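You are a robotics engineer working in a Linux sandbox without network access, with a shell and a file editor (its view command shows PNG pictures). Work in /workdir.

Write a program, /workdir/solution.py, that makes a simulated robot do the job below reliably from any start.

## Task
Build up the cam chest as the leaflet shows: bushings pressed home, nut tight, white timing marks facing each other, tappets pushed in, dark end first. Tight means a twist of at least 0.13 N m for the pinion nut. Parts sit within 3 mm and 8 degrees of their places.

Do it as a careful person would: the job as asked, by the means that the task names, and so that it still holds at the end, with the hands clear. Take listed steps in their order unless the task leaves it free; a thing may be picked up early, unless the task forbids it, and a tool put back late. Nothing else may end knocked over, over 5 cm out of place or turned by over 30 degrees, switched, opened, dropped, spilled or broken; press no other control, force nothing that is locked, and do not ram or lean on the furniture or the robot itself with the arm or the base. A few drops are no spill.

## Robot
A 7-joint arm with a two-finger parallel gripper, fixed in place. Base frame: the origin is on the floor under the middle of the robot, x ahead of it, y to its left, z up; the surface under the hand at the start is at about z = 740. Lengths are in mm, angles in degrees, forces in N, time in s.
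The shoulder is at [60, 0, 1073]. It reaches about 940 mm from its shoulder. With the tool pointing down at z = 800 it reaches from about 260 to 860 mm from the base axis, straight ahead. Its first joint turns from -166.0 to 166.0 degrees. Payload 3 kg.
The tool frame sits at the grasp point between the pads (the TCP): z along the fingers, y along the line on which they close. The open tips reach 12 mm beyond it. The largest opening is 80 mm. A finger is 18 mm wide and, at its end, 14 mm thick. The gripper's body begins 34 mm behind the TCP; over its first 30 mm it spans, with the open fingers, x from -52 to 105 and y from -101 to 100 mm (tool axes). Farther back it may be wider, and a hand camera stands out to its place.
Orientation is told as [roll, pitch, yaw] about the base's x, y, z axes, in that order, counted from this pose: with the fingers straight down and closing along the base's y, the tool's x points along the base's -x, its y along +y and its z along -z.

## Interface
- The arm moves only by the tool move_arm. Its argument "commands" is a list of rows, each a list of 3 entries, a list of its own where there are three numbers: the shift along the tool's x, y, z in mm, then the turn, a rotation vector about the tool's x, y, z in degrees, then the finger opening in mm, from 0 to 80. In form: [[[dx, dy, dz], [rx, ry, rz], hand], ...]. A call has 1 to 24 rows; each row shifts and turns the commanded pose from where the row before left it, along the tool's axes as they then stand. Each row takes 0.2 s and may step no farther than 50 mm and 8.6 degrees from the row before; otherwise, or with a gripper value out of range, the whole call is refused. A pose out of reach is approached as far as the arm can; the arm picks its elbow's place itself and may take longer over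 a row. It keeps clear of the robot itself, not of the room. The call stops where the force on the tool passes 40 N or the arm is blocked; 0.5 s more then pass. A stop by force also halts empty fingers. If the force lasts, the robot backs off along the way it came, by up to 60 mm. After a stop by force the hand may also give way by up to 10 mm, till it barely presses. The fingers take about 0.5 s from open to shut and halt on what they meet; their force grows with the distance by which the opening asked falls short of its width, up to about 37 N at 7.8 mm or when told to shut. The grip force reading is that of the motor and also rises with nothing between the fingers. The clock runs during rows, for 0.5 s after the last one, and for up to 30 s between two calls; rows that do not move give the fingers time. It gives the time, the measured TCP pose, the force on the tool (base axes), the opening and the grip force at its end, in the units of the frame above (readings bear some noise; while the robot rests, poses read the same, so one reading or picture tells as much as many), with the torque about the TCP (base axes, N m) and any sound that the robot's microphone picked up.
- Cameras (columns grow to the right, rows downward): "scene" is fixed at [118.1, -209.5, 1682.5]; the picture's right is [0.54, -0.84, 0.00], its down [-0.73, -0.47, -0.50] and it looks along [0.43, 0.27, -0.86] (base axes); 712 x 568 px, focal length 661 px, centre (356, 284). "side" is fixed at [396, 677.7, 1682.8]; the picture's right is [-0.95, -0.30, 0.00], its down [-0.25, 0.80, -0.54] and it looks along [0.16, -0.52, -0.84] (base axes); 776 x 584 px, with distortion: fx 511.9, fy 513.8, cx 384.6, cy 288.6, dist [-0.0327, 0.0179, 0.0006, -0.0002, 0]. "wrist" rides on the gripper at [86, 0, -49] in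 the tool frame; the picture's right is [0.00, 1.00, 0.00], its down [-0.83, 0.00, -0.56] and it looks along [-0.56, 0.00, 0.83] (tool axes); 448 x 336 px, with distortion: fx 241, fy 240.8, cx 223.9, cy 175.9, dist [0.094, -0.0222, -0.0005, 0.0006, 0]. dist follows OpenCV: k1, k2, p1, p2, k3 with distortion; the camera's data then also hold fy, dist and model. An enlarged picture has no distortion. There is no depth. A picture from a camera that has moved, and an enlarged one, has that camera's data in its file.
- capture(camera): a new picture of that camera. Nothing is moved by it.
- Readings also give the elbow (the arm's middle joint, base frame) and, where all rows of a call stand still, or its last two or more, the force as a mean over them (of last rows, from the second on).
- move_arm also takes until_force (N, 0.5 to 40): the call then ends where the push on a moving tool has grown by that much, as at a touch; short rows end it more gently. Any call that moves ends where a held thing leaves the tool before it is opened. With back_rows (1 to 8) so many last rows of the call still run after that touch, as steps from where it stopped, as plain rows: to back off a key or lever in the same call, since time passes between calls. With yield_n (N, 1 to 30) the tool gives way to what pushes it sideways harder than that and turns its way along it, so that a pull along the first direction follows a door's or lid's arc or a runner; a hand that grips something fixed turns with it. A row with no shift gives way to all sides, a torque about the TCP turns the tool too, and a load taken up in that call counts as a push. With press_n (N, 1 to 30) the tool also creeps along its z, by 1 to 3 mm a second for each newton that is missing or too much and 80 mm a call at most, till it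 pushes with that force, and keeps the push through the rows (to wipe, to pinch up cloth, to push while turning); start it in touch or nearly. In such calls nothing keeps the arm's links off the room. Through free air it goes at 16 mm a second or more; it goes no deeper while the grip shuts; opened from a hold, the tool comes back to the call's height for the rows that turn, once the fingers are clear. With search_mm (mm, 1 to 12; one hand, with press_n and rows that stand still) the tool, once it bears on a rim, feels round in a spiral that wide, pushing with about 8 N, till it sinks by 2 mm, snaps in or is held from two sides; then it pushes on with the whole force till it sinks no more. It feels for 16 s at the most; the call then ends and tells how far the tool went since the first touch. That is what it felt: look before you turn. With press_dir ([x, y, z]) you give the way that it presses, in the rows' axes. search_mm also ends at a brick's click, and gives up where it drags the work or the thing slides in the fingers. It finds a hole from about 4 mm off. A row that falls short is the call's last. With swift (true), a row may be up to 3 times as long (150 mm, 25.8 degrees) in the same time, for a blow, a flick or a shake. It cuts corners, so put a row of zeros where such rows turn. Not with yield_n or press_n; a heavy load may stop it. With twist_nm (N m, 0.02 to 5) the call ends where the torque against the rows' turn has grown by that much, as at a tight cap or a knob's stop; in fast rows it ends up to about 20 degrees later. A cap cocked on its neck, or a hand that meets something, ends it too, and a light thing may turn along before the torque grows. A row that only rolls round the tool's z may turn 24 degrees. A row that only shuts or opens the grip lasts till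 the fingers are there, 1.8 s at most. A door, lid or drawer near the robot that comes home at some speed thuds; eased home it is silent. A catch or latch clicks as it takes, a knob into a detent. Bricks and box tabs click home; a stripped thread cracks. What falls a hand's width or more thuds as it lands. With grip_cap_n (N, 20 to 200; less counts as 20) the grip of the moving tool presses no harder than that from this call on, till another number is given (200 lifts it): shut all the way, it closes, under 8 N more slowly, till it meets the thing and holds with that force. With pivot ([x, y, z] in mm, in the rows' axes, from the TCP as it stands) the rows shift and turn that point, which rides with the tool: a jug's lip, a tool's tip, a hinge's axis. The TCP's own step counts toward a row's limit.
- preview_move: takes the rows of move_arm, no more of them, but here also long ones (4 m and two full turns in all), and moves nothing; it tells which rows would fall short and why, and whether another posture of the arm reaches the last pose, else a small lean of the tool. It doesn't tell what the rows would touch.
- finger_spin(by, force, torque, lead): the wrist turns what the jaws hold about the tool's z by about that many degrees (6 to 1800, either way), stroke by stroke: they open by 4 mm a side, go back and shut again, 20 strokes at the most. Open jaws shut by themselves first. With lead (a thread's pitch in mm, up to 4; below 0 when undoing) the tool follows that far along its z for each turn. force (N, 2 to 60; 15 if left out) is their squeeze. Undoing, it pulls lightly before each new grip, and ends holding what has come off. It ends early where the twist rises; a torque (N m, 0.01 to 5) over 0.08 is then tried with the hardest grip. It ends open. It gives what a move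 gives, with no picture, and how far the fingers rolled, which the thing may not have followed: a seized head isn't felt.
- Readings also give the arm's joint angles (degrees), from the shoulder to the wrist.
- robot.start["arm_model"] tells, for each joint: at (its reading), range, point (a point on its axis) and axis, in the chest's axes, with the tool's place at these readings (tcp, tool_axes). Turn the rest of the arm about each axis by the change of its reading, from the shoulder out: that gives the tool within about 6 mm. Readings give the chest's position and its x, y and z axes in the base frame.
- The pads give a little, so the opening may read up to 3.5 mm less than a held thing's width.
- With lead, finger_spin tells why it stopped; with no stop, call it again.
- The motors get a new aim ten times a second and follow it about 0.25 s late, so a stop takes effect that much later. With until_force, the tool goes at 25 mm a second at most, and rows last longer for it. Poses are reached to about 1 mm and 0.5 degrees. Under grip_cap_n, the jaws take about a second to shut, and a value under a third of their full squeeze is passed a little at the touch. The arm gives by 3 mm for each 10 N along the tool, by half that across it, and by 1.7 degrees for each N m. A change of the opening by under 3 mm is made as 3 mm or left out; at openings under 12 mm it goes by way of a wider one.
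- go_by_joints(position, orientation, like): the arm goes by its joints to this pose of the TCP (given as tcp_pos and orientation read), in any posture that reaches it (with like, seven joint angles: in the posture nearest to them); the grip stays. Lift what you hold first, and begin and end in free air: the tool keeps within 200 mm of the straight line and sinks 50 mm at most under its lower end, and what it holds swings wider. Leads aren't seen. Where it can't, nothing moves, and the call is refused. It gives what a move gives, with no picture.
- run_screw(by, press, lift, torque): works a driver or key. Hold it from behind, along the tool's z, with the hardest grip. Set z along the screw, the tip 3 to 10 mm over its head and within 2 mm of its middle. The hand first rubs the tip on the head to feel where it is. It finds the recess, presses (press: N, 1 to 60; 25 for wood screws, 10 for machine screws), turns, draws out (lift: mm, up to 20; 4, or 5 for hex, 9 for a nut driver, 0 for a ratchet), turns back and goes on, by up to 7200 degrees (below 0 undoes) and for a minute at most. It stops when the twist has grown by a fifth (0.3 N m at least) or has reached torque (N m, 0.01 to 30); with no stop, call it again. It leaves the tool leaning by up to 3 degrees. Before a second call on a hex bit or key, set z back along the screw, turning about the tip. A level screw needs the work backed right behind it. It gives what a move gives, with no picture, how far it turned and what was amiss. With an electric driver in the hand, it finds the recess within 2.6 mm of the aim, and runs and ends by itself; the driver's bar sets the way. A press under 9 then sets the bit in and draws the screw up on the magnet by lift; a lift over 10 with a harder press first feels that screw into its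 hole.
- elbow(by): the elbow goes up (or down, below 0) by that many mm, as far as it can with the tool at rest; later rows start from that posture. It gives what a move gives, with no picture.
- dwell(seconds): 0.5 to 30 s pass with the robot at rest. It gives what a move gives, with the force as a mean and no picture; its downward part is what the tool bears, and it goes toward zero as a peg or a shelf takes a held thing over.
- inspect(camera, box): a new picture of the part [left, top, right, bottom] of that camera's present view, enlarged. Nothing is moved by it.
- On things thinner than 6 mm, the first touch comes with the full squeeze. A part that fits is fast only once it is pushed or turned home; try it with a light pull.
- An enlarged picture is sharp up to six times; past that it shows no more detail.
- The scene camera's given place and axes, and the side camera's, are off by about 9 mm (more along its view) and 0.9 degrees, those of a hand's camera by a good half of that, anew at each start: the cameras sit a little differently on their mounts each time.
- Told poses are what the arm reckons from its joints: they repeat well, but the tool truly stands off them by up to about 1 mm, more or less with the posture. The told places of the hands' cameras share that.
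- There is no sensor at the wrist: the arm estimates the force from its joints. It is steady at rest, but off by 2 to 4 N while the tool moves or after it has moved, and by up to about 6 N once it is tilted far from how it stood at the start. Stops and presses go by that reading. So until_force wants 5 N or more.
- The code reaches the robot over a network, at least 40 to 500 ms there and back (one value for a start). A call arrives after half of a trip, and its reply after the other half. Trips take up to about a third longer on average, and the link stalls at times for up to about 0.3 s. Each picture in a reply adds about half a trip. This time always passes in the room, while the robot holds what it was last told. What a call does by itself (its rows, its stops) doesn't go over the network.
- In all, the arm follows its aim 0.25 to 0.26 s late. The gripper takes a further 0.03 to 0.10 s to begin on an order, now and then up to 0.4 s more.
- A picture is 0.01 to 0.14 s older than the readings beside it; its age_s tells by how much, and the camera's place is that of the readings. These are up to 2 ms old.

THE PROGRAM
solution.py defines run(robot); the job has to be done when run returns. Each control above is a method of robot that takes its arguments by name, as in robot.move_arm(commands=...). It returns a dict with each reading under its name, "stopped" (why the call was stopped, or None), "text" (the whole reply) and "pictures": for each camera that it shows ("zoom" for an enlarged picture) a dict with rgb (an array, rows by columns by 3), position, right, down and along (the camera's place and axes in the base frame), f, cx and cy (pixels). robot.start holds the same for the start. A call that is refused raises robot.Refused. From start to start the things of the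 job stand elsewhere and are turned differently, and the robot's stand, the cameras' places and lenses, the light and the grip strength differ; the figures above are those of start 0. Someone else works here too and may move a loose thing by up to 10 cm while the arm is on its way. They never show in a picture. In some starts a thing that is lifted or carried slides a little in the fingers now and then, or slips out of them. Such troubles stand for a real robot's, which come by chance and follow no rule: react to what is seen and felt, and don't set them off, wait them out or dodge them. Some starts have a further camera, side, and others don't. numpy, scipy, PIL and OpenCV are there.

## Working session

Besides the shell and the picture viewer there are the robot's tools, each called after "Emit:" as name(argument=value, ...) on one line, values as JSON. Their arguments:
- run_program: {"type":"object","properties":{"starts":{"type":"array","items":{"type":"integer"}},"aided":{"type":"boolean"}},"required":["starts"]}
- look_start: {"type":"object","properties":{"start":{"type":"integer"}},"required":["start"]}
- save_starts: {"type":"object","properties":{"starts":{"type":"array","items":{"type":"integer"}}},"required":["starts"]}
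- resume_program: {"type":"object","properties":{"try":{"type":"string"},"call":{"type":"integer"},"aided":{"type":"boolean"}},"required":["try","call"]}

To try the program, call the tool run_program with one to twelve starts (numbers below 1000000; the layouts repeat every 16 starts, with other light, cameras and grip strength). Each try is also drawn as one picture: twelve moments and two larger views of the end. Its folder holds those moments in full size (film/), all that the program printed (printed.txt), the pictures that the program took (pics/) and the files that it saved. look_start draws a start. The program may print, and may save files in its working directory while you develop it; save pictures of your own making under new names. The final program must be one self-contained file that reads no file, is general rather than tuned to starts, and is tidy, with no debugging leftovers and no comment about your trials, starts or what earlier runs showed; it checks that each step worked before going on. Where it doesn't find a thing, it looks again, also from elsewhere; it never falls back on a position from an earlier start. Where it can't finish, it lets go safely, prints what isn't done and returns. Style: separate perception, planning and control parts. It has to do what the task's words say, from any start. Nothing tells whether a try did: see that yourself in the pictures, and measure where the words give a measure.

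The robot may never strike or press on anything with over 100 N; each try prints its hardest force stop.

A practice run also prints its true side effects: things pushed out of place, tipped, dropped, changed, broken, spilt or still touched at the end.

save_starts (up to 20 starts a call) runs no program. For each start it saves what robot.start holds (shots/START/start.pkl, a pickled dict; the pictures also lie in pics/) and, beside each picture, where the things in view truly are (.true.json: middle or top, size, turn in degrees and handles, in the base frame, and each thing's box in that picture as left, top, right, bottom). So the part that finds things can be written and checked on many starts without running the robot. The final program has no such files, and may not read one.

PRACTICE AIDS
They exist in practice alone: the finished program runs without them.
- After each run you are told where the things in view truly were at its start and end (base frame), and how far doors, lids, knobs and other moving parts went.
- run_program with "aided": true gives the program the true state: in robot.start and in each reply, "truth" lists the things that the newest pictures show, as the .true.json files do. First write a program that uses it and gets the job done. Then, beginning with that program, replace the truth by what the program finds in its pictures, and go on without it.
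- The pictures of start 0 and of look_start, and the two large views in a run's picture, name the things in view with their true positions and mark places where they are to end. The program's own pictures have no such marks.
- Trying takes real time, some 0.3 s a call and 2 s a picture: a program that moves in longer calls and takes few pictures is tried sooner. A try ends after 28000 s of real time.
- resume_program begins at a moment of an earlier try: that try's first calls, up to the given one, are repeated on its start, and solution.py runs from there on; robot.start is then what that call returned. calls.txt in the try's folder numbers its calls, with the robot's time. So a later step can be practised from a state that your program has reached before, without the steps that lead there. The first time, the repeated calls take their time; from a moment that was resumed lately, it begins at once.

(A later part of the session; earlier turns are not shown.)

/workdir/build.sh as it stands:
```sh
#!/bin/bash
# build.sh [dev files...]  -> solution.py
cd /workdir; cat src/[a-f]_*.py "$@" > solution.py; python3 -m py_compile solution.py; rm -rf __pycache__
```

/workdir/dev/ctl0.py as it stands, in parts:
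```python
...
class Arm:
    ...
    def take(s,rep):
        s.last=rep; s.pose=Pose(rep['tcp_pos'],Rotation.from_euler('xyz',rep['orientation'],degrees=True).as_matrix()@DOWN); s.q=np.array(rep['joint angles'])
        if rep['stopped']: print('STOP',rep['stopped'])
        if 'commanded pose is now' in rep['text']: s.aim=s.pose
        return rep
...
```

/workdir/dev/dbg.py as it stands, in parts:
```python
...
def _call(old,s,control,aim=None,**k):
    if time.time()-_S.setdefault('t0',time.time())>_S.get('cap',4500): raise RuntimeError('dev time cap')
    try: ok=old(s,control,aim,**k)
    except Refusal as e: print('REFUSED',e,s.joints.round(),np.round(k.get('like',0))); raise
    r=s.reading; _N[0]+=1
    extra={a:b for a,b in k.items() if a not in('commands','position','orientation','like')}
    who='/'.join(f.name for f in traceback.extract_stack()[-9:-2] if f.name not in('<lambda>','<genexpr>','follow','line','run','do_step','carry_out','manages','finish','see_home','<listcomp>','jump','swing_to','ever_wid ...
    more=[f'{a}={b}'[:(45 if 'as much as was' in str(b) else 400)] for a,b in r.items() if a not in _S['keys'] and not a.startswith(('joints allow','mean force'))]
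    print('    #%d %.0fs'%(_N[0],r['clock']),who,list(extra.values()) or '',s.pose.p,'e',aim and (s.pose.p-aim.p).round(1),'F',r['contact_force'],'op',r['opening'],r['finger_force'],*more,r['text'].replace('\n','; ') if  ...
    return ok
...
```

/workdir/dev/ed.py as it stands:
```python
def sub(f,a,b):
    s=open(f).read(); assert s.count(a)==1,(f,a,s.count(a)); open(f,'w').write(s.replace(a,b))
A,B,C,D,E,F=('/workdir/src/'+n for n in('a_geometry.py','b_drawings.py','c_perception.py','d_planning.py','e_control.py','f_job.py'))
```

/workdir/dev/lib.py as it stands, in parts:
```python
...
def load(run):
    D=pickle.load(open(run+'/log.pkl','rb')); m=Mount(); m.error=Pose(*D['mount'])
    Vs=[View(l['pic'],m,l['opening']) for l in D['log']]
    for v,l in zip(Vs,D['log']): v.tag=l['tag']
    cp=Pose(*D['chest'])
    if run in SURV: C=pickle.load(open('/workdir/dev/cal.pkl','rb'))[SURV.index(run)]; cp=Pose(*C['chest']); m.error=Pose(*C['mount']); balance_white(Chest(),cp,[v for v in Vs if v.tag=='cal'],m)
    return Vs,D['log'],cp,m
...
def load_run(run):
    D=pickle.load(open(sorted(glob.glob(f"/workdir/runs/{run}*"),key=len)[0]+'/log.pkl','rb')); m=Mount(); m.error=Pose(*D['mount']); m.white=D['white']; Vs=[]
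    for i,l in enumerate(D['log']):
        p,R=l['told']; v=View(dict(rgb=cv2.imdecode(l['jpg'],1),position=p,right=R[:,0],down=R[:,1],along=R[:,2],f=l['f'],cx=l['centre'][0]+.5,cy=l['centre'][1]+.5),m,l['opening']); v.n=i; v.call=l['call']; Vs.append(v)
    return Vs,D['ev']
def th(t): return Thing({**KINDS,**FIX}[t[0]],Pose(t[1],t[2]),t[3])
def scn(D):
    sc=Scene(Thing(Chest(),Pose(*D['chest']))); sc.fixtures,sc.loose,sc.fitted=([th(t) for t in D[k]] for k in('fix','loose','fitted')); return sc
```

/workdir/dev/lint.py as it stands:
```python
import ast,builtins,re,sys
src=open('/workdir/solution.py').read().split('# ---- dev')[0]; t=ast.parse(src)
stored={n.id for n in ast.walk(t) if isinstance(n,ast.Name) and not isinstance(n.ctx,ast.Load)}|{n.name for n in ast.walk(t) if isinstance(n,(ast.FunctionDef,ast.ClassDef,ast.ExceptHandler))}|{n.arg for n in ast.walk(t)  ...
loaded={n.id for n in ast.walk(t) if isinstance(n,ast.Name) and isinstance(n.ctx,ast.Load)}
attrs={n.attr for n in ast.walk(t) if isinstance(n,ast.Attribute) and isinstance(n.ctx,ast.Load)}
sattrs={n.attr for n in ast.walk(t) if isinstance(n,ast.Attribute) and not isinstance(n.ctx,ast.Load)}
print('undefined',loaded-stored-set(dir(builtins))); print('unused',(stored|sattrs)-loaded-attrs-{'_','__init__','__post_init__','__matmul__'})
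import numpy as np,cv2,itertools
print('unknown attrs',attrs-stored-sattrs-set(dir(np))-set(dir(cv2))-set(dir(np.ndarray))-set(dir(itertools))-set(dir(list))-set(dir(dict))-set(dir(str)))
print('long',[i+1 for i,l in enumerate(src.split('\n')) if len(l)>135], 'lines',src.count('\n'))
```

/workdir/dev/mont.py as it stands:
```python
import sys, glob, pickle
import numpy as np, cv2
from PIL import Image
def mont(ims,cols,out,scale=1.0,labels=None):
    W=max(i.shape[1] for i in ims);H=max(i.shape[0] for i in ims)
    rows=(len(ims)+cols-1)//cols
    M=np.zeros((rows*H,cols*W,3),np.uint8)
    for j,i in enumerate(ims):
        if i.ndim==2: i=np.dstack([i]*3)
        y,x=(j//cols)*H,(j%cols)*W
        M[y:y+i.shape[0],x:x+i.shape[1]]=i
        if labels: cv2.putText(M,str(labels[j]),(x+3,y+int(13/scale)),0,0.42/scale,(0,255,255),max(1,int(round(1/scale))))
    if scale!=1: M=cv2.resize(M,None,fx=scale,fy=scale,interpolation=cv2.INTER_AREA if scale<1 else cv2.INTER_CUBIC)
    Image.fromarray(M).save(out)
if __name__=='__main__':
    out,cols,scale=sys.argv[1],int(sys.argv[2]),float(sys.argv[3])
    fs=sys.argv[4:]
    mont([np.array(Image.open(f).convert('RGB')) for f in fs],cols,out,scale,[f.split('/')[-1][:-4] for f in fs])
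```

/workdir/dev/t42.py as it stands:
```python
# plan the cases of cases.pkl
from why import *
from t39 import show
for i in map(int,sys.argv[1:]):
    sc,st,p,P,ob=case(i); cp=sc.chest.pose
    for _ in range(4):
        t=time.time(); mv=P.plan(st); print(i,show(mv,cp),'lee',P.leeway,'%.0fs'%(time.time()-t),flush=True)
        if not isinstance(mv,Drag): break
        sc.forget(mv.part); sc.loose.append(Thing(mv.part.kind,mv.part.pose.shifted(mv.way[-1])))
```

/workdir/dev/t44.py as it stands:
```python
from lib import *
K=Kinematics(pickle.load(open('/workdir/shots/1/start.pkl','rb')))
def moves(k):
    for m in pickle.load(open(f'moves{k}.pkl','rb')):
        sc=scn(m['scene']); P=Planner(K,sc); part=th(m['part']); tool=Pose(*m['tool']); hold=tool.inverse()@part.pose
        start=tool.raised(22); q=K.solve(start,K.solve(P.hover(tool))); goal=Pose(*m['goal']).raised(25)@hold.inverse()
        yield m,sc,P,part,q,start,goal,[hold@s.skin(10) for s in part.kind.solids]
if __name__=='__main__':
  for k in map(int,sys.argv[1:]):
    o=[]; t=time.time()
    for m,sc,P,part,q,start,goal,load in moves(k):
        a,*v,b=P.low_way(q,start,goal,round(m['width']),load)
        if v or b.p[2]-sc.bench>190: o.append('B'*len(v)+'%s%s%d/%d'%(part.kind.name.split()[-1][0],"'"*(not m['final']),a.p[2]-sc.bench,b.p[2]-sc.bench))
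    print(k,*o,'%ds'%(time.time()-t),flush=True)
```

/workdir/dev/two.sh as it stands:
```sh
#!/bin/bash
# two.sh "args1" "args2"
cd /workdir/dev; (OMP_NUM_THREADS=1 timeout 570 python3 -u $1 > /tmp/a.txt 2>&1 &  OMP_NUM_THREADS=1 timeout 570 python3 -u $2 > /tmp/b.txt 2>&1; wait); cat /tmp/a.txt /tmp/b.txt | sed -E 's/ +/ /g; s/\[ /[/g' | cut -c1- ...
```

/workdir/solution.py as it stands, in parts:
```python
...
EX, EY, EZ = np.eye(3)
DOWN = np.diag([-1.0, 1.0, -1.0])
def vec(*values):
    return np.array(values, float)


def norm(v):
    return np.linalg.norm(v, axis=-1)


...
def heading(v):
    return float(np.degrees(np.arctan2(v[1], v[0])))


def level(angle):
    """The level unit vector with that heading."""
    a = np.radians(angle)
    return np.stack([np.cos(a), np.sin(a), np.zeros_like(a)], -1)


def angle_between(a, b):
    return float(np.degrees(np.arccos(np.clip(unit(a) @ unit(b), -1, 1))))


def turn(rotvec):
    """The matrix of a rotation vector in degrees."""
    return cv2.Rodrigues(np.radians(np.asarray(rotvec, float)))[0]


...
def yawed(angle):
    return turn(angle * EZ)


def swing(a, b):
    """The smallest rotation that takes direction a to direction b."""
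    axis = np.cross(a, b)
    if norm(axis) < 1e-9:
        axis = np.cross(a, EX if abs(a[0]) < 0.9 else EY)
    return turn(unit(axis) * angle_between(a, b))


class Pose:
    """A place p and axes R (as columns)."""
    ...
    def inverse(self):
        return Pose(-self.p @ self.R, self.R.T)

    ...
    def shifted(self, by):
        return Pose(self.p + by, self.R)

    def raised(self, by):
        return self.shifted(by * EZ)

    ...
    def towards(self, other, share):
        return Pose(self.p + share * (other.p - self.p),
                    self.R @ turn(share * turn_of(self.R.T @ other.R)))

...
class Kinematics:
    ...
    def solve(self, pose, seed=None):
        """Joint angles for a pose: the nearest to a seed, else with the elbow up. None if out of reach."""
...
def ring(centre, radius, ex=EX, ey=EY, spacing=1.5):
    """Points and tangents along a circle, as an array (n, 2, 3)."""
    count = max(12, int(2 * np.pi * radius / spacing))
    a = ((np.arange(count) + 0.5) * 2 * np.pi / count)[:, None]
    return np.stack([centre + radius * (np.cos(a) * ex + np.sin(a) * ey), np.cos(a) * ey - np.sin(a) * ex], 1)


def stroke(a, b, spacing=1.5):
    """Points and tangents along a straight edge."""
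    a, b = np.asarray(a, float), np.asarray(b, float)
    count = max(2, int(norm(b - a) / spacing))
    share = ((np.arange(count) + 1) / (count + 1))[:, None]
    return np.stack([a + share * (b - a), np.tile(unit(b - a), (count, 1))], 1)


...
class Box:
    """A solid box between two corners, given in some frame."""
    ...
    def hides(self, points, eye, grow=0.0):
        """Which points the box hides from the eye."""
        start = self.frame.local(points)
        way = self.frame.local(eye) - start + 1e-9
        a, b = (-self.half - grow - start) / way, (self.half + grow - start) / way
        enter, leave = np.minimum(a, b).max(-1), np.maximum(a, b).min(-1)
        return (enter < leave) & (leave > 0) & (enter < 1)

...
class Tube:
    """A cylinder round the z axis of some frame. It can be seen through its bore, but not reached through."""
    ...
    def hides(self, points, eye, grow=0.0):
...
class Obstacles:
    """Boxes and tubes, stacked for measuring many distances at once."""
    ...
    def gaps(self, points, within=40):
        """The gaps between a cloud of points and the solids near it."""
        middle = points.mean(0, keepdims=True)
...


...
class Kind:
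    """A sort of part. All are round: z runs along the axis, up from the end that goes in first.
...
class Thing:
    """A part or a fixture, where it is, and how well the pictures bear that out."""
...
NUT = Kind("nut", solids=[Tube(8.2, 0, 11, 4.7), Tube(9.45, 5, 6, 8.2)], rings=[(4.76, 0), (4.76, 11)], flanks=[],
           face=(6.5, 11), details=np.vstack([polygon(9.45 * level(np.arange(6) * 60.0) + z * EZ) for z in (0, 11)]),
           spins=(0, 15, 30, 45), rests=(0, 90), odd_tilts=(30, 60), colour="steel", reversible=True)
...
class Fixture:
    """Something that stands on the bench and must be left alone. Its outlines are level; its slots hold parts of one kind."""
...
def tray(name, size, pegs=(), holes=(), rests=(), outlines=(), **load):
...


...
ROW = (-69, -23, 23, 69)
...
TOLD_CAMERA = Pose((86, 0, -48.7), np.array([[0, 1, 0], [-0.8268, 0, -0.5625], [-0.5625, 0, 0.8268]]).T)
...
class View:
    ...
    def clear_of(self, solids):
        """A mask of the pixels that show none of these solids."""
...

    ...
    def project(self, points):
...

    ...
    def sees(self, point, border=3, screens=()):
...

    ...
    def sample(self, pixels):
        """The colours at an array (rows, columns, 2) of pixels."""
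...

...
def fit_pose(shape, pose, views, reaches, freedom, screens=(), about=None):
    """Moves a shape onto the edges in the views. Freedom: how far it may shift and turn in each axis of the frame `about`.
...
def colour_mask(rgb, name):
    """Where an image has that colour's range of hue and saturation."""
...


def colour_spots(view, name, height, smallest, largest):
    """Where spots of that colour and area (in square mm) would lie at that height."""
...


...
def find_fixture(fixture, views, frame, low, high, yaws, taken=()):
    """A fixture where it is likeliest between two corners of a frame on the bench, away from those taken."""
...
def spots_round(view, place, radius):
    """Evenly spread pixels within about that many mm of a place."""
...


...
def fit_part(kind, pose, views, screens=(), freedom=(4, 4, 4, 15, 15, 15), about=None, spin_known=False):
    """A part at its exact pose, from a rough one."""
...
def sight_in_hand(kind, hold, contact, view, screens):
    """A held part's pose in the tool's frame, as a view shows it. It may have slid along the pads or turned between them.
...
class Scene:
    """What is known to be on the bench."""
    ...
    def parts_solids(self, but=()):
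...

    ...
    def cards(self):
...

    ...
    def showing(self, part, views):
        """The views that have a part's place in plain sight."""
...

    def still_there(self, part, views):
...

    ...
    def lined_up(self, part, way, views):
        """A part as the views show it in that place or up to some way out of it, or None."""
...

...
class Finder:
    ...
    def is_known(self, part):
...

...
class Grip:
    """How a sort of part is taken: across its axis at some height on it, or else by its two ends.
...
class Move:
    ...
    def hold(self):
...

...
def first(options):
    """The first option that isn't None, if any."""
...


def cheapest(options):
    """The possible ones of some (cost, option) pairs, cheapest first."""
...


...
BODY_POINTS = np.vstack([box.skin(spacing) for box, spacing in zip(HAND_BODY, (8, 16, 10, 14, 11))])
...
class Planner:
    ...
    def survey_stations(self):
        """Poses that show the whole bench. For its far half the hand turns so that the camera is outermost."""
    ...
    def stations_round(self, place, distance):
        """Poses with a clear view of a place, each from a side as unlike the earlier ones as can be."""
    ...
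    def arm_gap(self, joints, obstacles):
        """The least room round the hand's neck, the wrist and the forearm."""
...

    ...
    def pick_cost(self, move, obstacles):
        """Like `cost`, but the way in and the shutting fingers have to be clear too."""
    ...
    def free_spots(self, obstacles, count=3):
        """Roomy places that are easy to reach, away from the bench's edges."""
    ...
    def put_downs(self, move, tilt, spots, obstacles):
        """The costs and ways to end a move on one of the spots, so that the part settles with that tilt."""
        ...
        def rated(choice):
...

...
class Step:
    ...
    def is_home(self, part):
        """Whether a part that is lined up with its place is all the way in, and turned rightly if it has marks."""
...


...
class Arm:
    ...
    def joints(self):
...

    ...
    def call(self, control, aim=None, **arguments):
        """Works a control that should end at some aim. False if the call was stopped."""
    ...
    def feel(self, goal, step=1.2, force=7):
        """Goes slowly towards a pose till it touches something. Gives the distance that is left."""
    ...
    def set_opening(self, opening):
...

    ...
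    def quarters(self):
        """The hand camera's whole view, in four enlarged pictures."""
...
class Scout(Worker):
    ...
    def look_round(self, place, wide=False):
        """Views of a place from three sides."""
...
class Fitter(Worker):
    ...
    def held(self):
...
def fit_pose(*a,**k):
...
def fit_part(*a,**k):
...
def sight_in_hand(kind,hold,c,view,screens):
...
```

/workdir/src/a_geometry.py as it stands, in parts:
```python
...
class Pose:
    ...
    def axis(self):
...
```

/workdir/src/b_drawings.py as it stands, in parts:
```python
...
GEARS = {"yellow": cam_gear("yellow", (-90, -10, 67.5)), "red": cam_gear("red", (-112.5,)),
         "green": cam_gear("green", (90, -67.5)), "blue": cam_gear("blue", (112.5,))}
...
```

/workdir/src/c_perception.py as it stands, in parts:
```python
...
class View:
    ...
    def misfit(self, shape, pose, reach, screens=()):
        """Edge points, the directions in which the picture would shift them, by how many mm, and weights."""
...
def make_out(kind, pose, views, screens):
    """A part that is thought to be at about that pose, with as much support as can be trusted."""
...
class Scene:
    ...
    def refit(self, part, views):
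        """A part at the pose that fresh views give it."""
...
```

```bash
cd /workdir/dev; cp -r ../src bak/src_ctx8a; cat > e.py <<'EOF'
from ed import *
import re
SPEC=r'''
@b174-175
    A part that is fitted and timed has the chest's x and y axes. Rings, flanks and details are its edges; face is the
    radius and height of a ring that shows its colour. Rests: the tilts with which it can be put down, the best first.
    Odd tilts: further ones with which it may be found.
@b204
                feet = radius * level(heading(eye) + vec(aside, -aside))
                lines += [stroke(foot + low * EZ, foot + high * EZ) for foot in feet]
@b244
        """The part and, if its ends are alike, the same part counted from its other end; the more upright first."""
@b265
BUSHING = Kind("bushing",
               solids=[Tube(9.85, 0, 11.6, 7.28), Tube(12.85, 11.6, 18.65, 7.28), Tube(12.85, 18.65, 20, 8.44)],
@b291
    """Something on the bench that must be left alone. Its outlines are level; its slots hold parts of one kind."""
@b303
    solids = [Box((*-corner, 0), (*corner, height)), *rests]
    solids += [Tube(radius, 0, top, frame=Pose((0, y, 0))) for y, radius, top in pegs]
@b305
    peg_tops = [ring(vec(0, y, top), radius, spacing=0.7) for y, radius, top in pegs]
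    return Fixture(name, solids, [plate, *outlines], peg_tops, **load)
@b318
    tray("tappet tray", (70, 190, 7.8),
         rests=[Box((x - 4, y - 9, 0), (x + 4, y + 9, 22)) for x in (-20, 20) for y in ROW],
@c88
        places = (np.rint(pixels) @ stride).astype(int) + (np.rint(shifts) @ stride).astype(int)[:, None]
        grain = self.grain.take(places, mode="clip")
@c95
        pixels = pixels.astype(np.float32)
        return cv2.remap(self.smooth, pixels, None, cv2.INTER_LINEAR, borderMode=cv2.BORDER_REPLICATE)
@c122
        between_samples = np.clip((a - c) / np.minimum(a - 2 * b + c, -1e-6), -1, 1)
        return offsets[best + 2] + 0.5 * step * between_samples, weights[rows, best]
@c142-144
    """Moves a shape onto the edges in the views. Freedom: how far it may shift and turn in the axes of `about`.

    Gives the pose and its support: the share of the edges that the pictures bear out, in the weakest direction.
@c161
    shares = np.linalg.solve(directions.T @ directions + np.eye(3),
                             directions.T * weights @ directions + weights.mean() * np.eye(3))
@c206
    "red": ((-16, 16), (0.4, 1)), "yellow": ((38, 64), (0.45, 1)),
    "green": ((80, 165), (0.22, 1)), "blue": ((195, 255), (0.3, 1)),
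@c220
    mask = colour_mask(view.smooth / view.mount.white, name)
    _, _, stats, middles = cv2.connectedComponentsWithStats(mask.astype(np.uint8))
@c262
        clear = view.clear_of(view.fingers).astype(np.uint8)
        seen = cv2.erode(cv2.warpPerspective(clear, to_picture, size, flags=flags), None)
@c315
    layers = np.dstack([grain.real, grain.imag, np.abs(grain)])
    real, imaginary, size = cv2.split(cv2.GaussianBlur(layers, (0, 0), 7 * scale))
@c334
        solids = [*Thing(kind, pose).solids, *view.fingers, *screens]
        hidden = np.any([solid.hides(pose @ spots, eye) for solid in solids], 0)
@c378-380
    """A held part's pose in the tool's frame, as a view shows it. It may have slid or turned between the pads.

    One view tells little of distances along its line of sight, so any but an upright slide counts only if it is plain.
@c388-389
        starts = [held.turned(turn(pitch * pads.R[:, 1]), pads.p).shifted(pads.R @ (aside, 0, up))
                  for aside, up, pitch in starts]
        freedom = (slide, 0.15, 3, 0.5, 6, 2)
        fits = [fit_pose(kind, start, [view], (2.5, 2, 1.5, 1, 1, 0.7, 0.5, 0.4), freedom, screens, pads)
@c445
    """Whether the part's face has its colour in half of the views. Tipped metal mirrors the bench, so it passes."""
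@c459
    """How far a fit's support can be trusted: fully only if several views show much of the part, in its colour."""
@c478
    colours = np.vstack([view.sample(view.project(spots)[None])[0][[view.sees(spot) for spot in spots]]
                         for view in views])
@c555
        self.loose = [part for part in self.loose
                      if len(near := self.showing(part, views)) < 2 or self.still_there(part, near)]
@c560
        freedom = (0.2, 0.2, 3, 0.5, 0.5, 6)
        seen = max((fit_part(kind, home @ Pose(out * EZ, yawed(spin)), views, screens, freedom, home, spin_known=True)
@c569
            found = find_fixture(fixture, views, frame, self.LOW, self.HIGH, range(0, 180, 3), self.fixtures)
            self.fixtures.append(found)
@c570-571
            for pose in [found.pose @ slot for slot in fixture.slots]:
                near = [view for view in views if view.sees(pose.p)]
                part = fit_part(fixture.load, pose, near, freedom=(3, 3, 2, 3, 3, 3))
@c577
    """Looks in a set of views for the parts that a scene is missing: at the busy spots, and all round a place."""
@c583
        self.hints = [(view, pixel) for view in views if place is not None
                      for pixel in spots_round(view, place, radius)]
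@c596
                    for spot in colour_spots(view, kind.colour, self.scene.bench + 45, 150, 3500)
                    if view.sees(spot, 0, self.scene.cards())]
@c608-609
            is_open = len(earlier) < 3 and max(earlier, default=0) < 0.48
            if len(parts) < 12 and is_open and not self.is_known(Thing(kind, pose)):
                near = [view for view in self.views if view.sees(middle, 5, self.screens)]
                parts.append(make_out(kind, pose, near, screens))
@c613
        return any(known.kind is part.kind and norm(known.middle - part.middle) < 6
                   for known in self.scene.loose + self.scene.fitted)
@c619
        room = min(2, part.kind.length - 4)
        return not self.is_known(part) and all(solid.distance(part.middle) > room for solid in solids)
@d11-13
    Bites: how far the tips may reach past that point, best first. Leans: the angles between hand and axis with which
    it can be fitted. Sides: the headings that it offers, if not all. Slack: the tilt from which it rights itself when
    it is put down. Play: how much wider the jaws open. Skew: how far they are out of square with it till they shut.
    Aside: how far it is off the middle of the pads.
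@d57
    NUT: [Grip(5.5, 16.6, (3.7, 2.5, 1), sides=tuple(range(0, 360, 15)), slack=20),
          Grip(5.5, 10.5, (5, 2), slack=15, endwise=True)],
@d68
    """Take a part with the tool at some pose and bring it to a target: its place, or a rest with some tilt."""
@d101
    """Press on a part with the tool at some pose and slide it along a way, given as shifts from its place."""
@d165
                for yaw, pitch, distance in ((0, 30, 300), (-80, 0, 240), (0, 0, 200),
                                             (90, 0, 240), (170, 0, 220), (160, 28, 300))]
@d170
        for far, places in ((True, (0, 170, 320, 460)), (False, (490, 340, 170, 0, -170, -340, -490)),
                            (True, (-460, -320, -170))):
@d184
        obstacles = Obstacles(self.scene.solids())
        screens = [solid for solid in self.scene.screens() if solid.distance(place) > 5]
@d187
        stations = [station for _, station in cheapest((self.cost(pose, 80, obstacles), pose) for pose in stations)
@d190-191

        def novelty(pose):
            return min([45] + [angle_between(pose.R @ TOLD_CAMERA.axis, sight) for sight in sights])

        while stations:
            station = max(stations, key=novelty)
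@d204
        """Whether the overhanging leaflet leaves room to go straight up from a pose to the posture above it."""
@d208
        return (all((cards.gaps(tool.towards(top, share) @ BODY_POINTS) > 8 + 6 * share).all()
                    for share in (1, 0.75, 0.5, 0.25))
@d255
                extra = 1.5 * rank + abs(lean) / 60
                options = cheapest((self.pick_cost(move, obstacles) + extra, move) for move in moves)
@d260
        """The best goal of a step for a part in this hold, as little short of it as need be, or None."""
@d271
        spots = self.scene.chest.pose @ grid
        inland = np.minimum(grid[:, :2] - Scene.LOW, Scene.HIGH - grid[:, :2]).min(1)
@d286-287
        options = {first((pitch, miss) for pitch, miss in zip(pitches, misses) if miss <= 0.6 + share * grip.slack)
                   for share in (0, 0.4, 0.7, 1)} - {None}
@d292
            cost = self.cost(target @ hold.inverse(), grip.opening, obstacles) + miss / 12
            found.append((cost, replace(move, target=target, tilt=tilt)))
@d299-300
        shifts = (shift for tilt in move.part.kind.tilts for _, shift in self.put_downs(move, tilt, spots, obstacles))
        return next((shift.target for shift in shifts), move.part.pose.raised(0.5))
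@d303
        """A clear pose at a place with the fingers straight down, turned as much like the tool as can be."""
@d305
        yaws = sorted(range(-180, 180, 20), key=abs)
        poses = [Pose(place, yawed(yaw) @ swing(tool.axis, -EZ) @ tool.R) for yaw in yaws]
@d318
        """The shortest way on which a part can slide to where it can be gripped, as shifts from its place, or None."""
@d337
        The hand's tilt, its yaw and the spot on which its lowest corner bears are drawn by lot and then improved.
@d348
            costs = (self.cost(tool.shifted(shift), 0, obstacles) for shift in way)
            costs = list(itertools.takewhile(np.isfinite, costs))
@d355
            _, choice, _ = options[count % min(4, len(options))]
            options = cheapest([*options, rated(choice + lot.normal(0, (0.07, 0.07, 0.03, 0.2, 0.2)))])
@d360
        leans = (90, -90) if grip.endwise else range(-180, 180, 15 if grip.skew else 5)
        spots = self.free_spots(obstacles)
@d363
            options = ([(cost + more, shift) for more, shift in self.put_downs(move, tilt, spots, obstacles)]
                       for cost, move in picks)
@d380
            moves = (itertools.islice(self.shifts(thing, grip, kind.rests[-1:], obstacles), 8) for grip in grips)
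            for move in itertools.chain.from_iterable(moves):
@d412
        """The next move for a step, or None. As a last resort the hand passes closer and failed picks are repeated."""
@d426
            if ((obstacles.gaps(hand) < room).any() or hand[:, 2].min() < self.scene.bench + 45 + room
                    or self.arm_gap(joints, obstacles) < 0):
@e25
        turned = Rotation.from_euler("xyz", self.reading["orientation"], degrees=True)
        return Pose(self.reading["tcp_pos"], turned.as_matrix() @ DOWN)
@e77-78
        orientation = Rotation.from_matrix(pose.R @ DOWN).as_euler("xyz", degrees=True).tolist()
        if not self.call("go_by_joints", pose, position=pose.p.tolist(), orientation=orientation, like=joints.tolist()):
@e163
    """Carries the camera round the bench and keeps the scene up to date. Patience: how many looks may be in vain."""
@e193
        return [view for _ in filter(self.reaches, self.planner.survey_stations()) for view in self.arm.quarters()]
@e204-206
        self.arm.set_opening(80)
        views = []
        for _ in itertools.islice(filter(self.reaches, self.planner.stations_round(place, 280 if wide else 220)), 3):
            views += self.arm.quarters() if wide else [self.arm.view(place, 170)]
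        return views
@e229
        on_trays.sort(key=lambda nook: norm(nook - place))
        yield from ((self.look_round(nook), nook, 60) for nook in on_trays[:4])
@e245
        if step.is_home(seen):
            return seen
        return self.scene.lined_up(part, way, self.look_round(step.home @ (step.kind.length * EZ)))
@e249-250
    """Handles the parts.

    `move` is the one that it works on, `hold` the part's pose in the tool's frame while it is held, and `place` where
    the part was last known to be free.
    """
@e259
        """Carries the held part to 25 mm over a pose. Gives how far its leading end has moved in the fingers."""
@e278
        """Feels for a shim's top with the fingertips. Gives the pose in which they clasp it, but not its rest."""
@e342
        screens = self.scene.screens() + self.scene.parts_solids()
        self.hold = sight_in_hand(self.held.kind, before, self.move.grip.point, view, screens)
@e389
                tool = mouth @ self.hold.inverse()
                if self.arm.feel(tool, 5, 10) > 5 and self.arm.feel(tool) > 5:
@f12
    """Whether a step's part is home. One that is only partly in is driven on, or else counted as loose again."""
'''
files=dict(zip('abcdef',(A,B,C,D,E,F))); L={k:open(f).read().split('\n') for k,f in files.items()}
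blocks=re.findall(r'^@([a-f])(\d+)(?:-(\d+))?\n(.*?)(?=^@[a-f]\d|\Z)',SPEC,re.S|re.M)
for k,a,b,t in sorted(blocks,key=lambda x:-int(x[1])): L[k][int(a)-1:int(b or a)]=t[:-1].split('\n')
for k,f in files.items(): open(f,'w').write('\n'.join(L[k]))
EOF
python3 e.py; cd ..; ./build.sh; awk 'length>120' solution.py; python3 dev/lint.py; diff -r dev/bak/src_ctx8a src | grep "^<" | awk 'length<=122'
```

```text
undefined set()
unused {None, 'run'}
unknown attrs {'as_rotvec', 'inspect', 'default_rng', 'normal', 'gaussian_filter1d', 'from_matrix', 'uniform', 'from_euler', 'eigvals', 'from_iterable', 'Refused', 'as_matrix', 'as_euler', 'maximum_filter'}
long [] lines 2287
<     first. Odd tilts: further ones with which it may be found.
<             for pose in [self.fixtures[-1].pose @ slot for slot in fixture.slots]:
<     Bites: how far the tips may reach past that point, best first. Leans: the angles between hand and axis with which it
<     Skew: how far the jaws are out of square with it till they shut. Aside: how far it is off the middle of the pads.
<                     move.part.pose.raised(0.5))
<         orientation = Rotation.from_matrix(pose.R @ DOWN).as_euler("xyz", degrees=True)
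<     and `place` where the part was last known to be free."""
```

```bash
cd /workdir/dev; ./two.sh "t16.py 15 0" "t17.py 0 11 15 6" 120; ./two.sh "t42.py 7" "t44.py 0 7"; cd ..; sed -i "s/_S.get('cap',4500)/_S.get('cap',5400)/" dev/dbg.py; ./build.sh dev/dbg.py
```

```text
15 t 40 58 fix [0.71, 0.52, 0.68, 0.7, 0.52, 0.51] slots 8 0.47 missing [] weakest gree(104,213,24 t59 0.44)
0 t 42 65 fix [0.68, 0.53, 0.7, 0.63, 0.61, 0.5] slots 8 0.49 missing [] weakest blue(-124,215,24 t59 0.43)
 0 blue bushing gree[100. 302.] t0[t0 y-171 lean0 bite9.5 -> t0 y0 [-170. 410.] t0] bush[234. 395.] t0[t39 y-155 lean40 
L 0 moves 22 cpu 39
 11 worm ENDworm[130. -151.] t90[t0 y155 lean4 bite2.0 -> t0 y-29 [-162. 423.] t90] worm[-170. 410.] t90[t30 y-119 lean6
L 11 moves 23 cpu 26
 15 blue bushing bush[131. 422.] t180[t24 y-49 lean155 bite0.5 -> t50 y150 [-178. 295.] t104] bush[-170. 290.] t78[t27 y
L 15 moves 22 cpu 35
 6 red tappet tapp[-45. -206.] t89[t10 y0 lean90 bite8.0 -> t0 y-22 ] 0.1s
L 6 moves 20 cpu 18
7 DRAG shim[38. -41. 41.] tilt30 zloc[0.51 0.02 -0.86] by [24. 24. -0.] lee 3 158s
7 stage shim[62. -17. 41.] tilt5 sk0 as0 bite-0.4 lee 6 32s
0 Bw155/155 g200/200 3s
7 Bw110/152 Bn'155/170 3s
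```

```bash
cd /workdir/dev; cat > a.py <<'E'
from lib import *
C=[]
for r in sorted(glob.glob('../runs/01[3456]_*')):
    if not os.path.exists(r+'/log.pkl'): continue
    Vs,E=load_run(os.path.basename(r))
    for e in E:
        if e['ev']=='refit' and 'gear' in e['part'][0] and .3<th(e['part']).pose.axis[2]<.7 and len(e['views'])==1:
            v,p,sc=Vs[e['views'][0]],th(e['part']),scn(e['scene']); r_=sc.refit(p,[v])
            if r_.support>.25: C.append((v,r_,sc))
print(len(C),np.sort([round(p.support,2) for _,p,_ in C]))
k0=GEARS['red']
for name,kw in [(r,dict(rings=[r])) for r in k0.rings]+[(f,dict(flanks=[f])) for f in k0.flanks]+[('marks',None)]:
    W=[]
    for v,p,sc in C:
        k=replace(p.kind,**{**dict(rings=[],flanks=[],details=p.kind.details if kw is None else np.zeros((0,2,3))),**(kw or {})}); W.append(v.misfit(k,p.pose,.4)[3])
    W=np.concatenate(W); print(name,len(W)//len(C),'%.2f'%W.mean())
E
OMP_NUM_THREADS=1 timeout 550 python3 a.py 2>&1 | tail -20
```

```text
/workdir/dev/a.py:16: RuntimeWarning: Mean of empty slice.
  W=np.concatenate(W); print(name,len(W)//len(C),'%.2f'%W.mean())
numpy/_core/_methods.py:144: RuntimeWarning: invalid value encountered in scalar divide
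  ret = ret.dtype.type(ret / rcount)
71 [0.46 0.49 0.51 0.53 0.53 0.53 0.54 0.54 0.54 0.54 0.55 0.55 0.55 0.55 0.56 0.56 0.57 0.57 0.57 0.58 0.58 0.58 0.58 0.59 0.59 0.59 0.59 0.6  0.6  0.6  0.6
 0.61 0.61 0.61 0.61 0.61 0.61 0.62 0.62 0.62 0.62 0.62 0.62 0.63 0.63 0.63 0.63 0.63 0.63 0.64 0.64 0.64 0.64 0.64 0.65 0.65 0.65 0.66 0.66 0.66 0.66 0.67
 0.67 0.67 0.67 0.68 0.68 0.69 0.7  0.7  0.71]
(5.4, 0) 0 nan
(7.15, 1.5) 8 0.55
(10.75, 17.1) 0 0.63
(24.2, 40.1) 2 0.30
(24.2, 49.9) 84 0.46
(19.52, 50) 66 0.73
(8.02, 50) 16 0.56
(8.02, 70) 21 0.63
(6.16, 72.05) 19 0.73
(7.15, 1.5, 17) 4 0.57
(8.05, 50, 70) 19 0.63
marks 23 0.82
```

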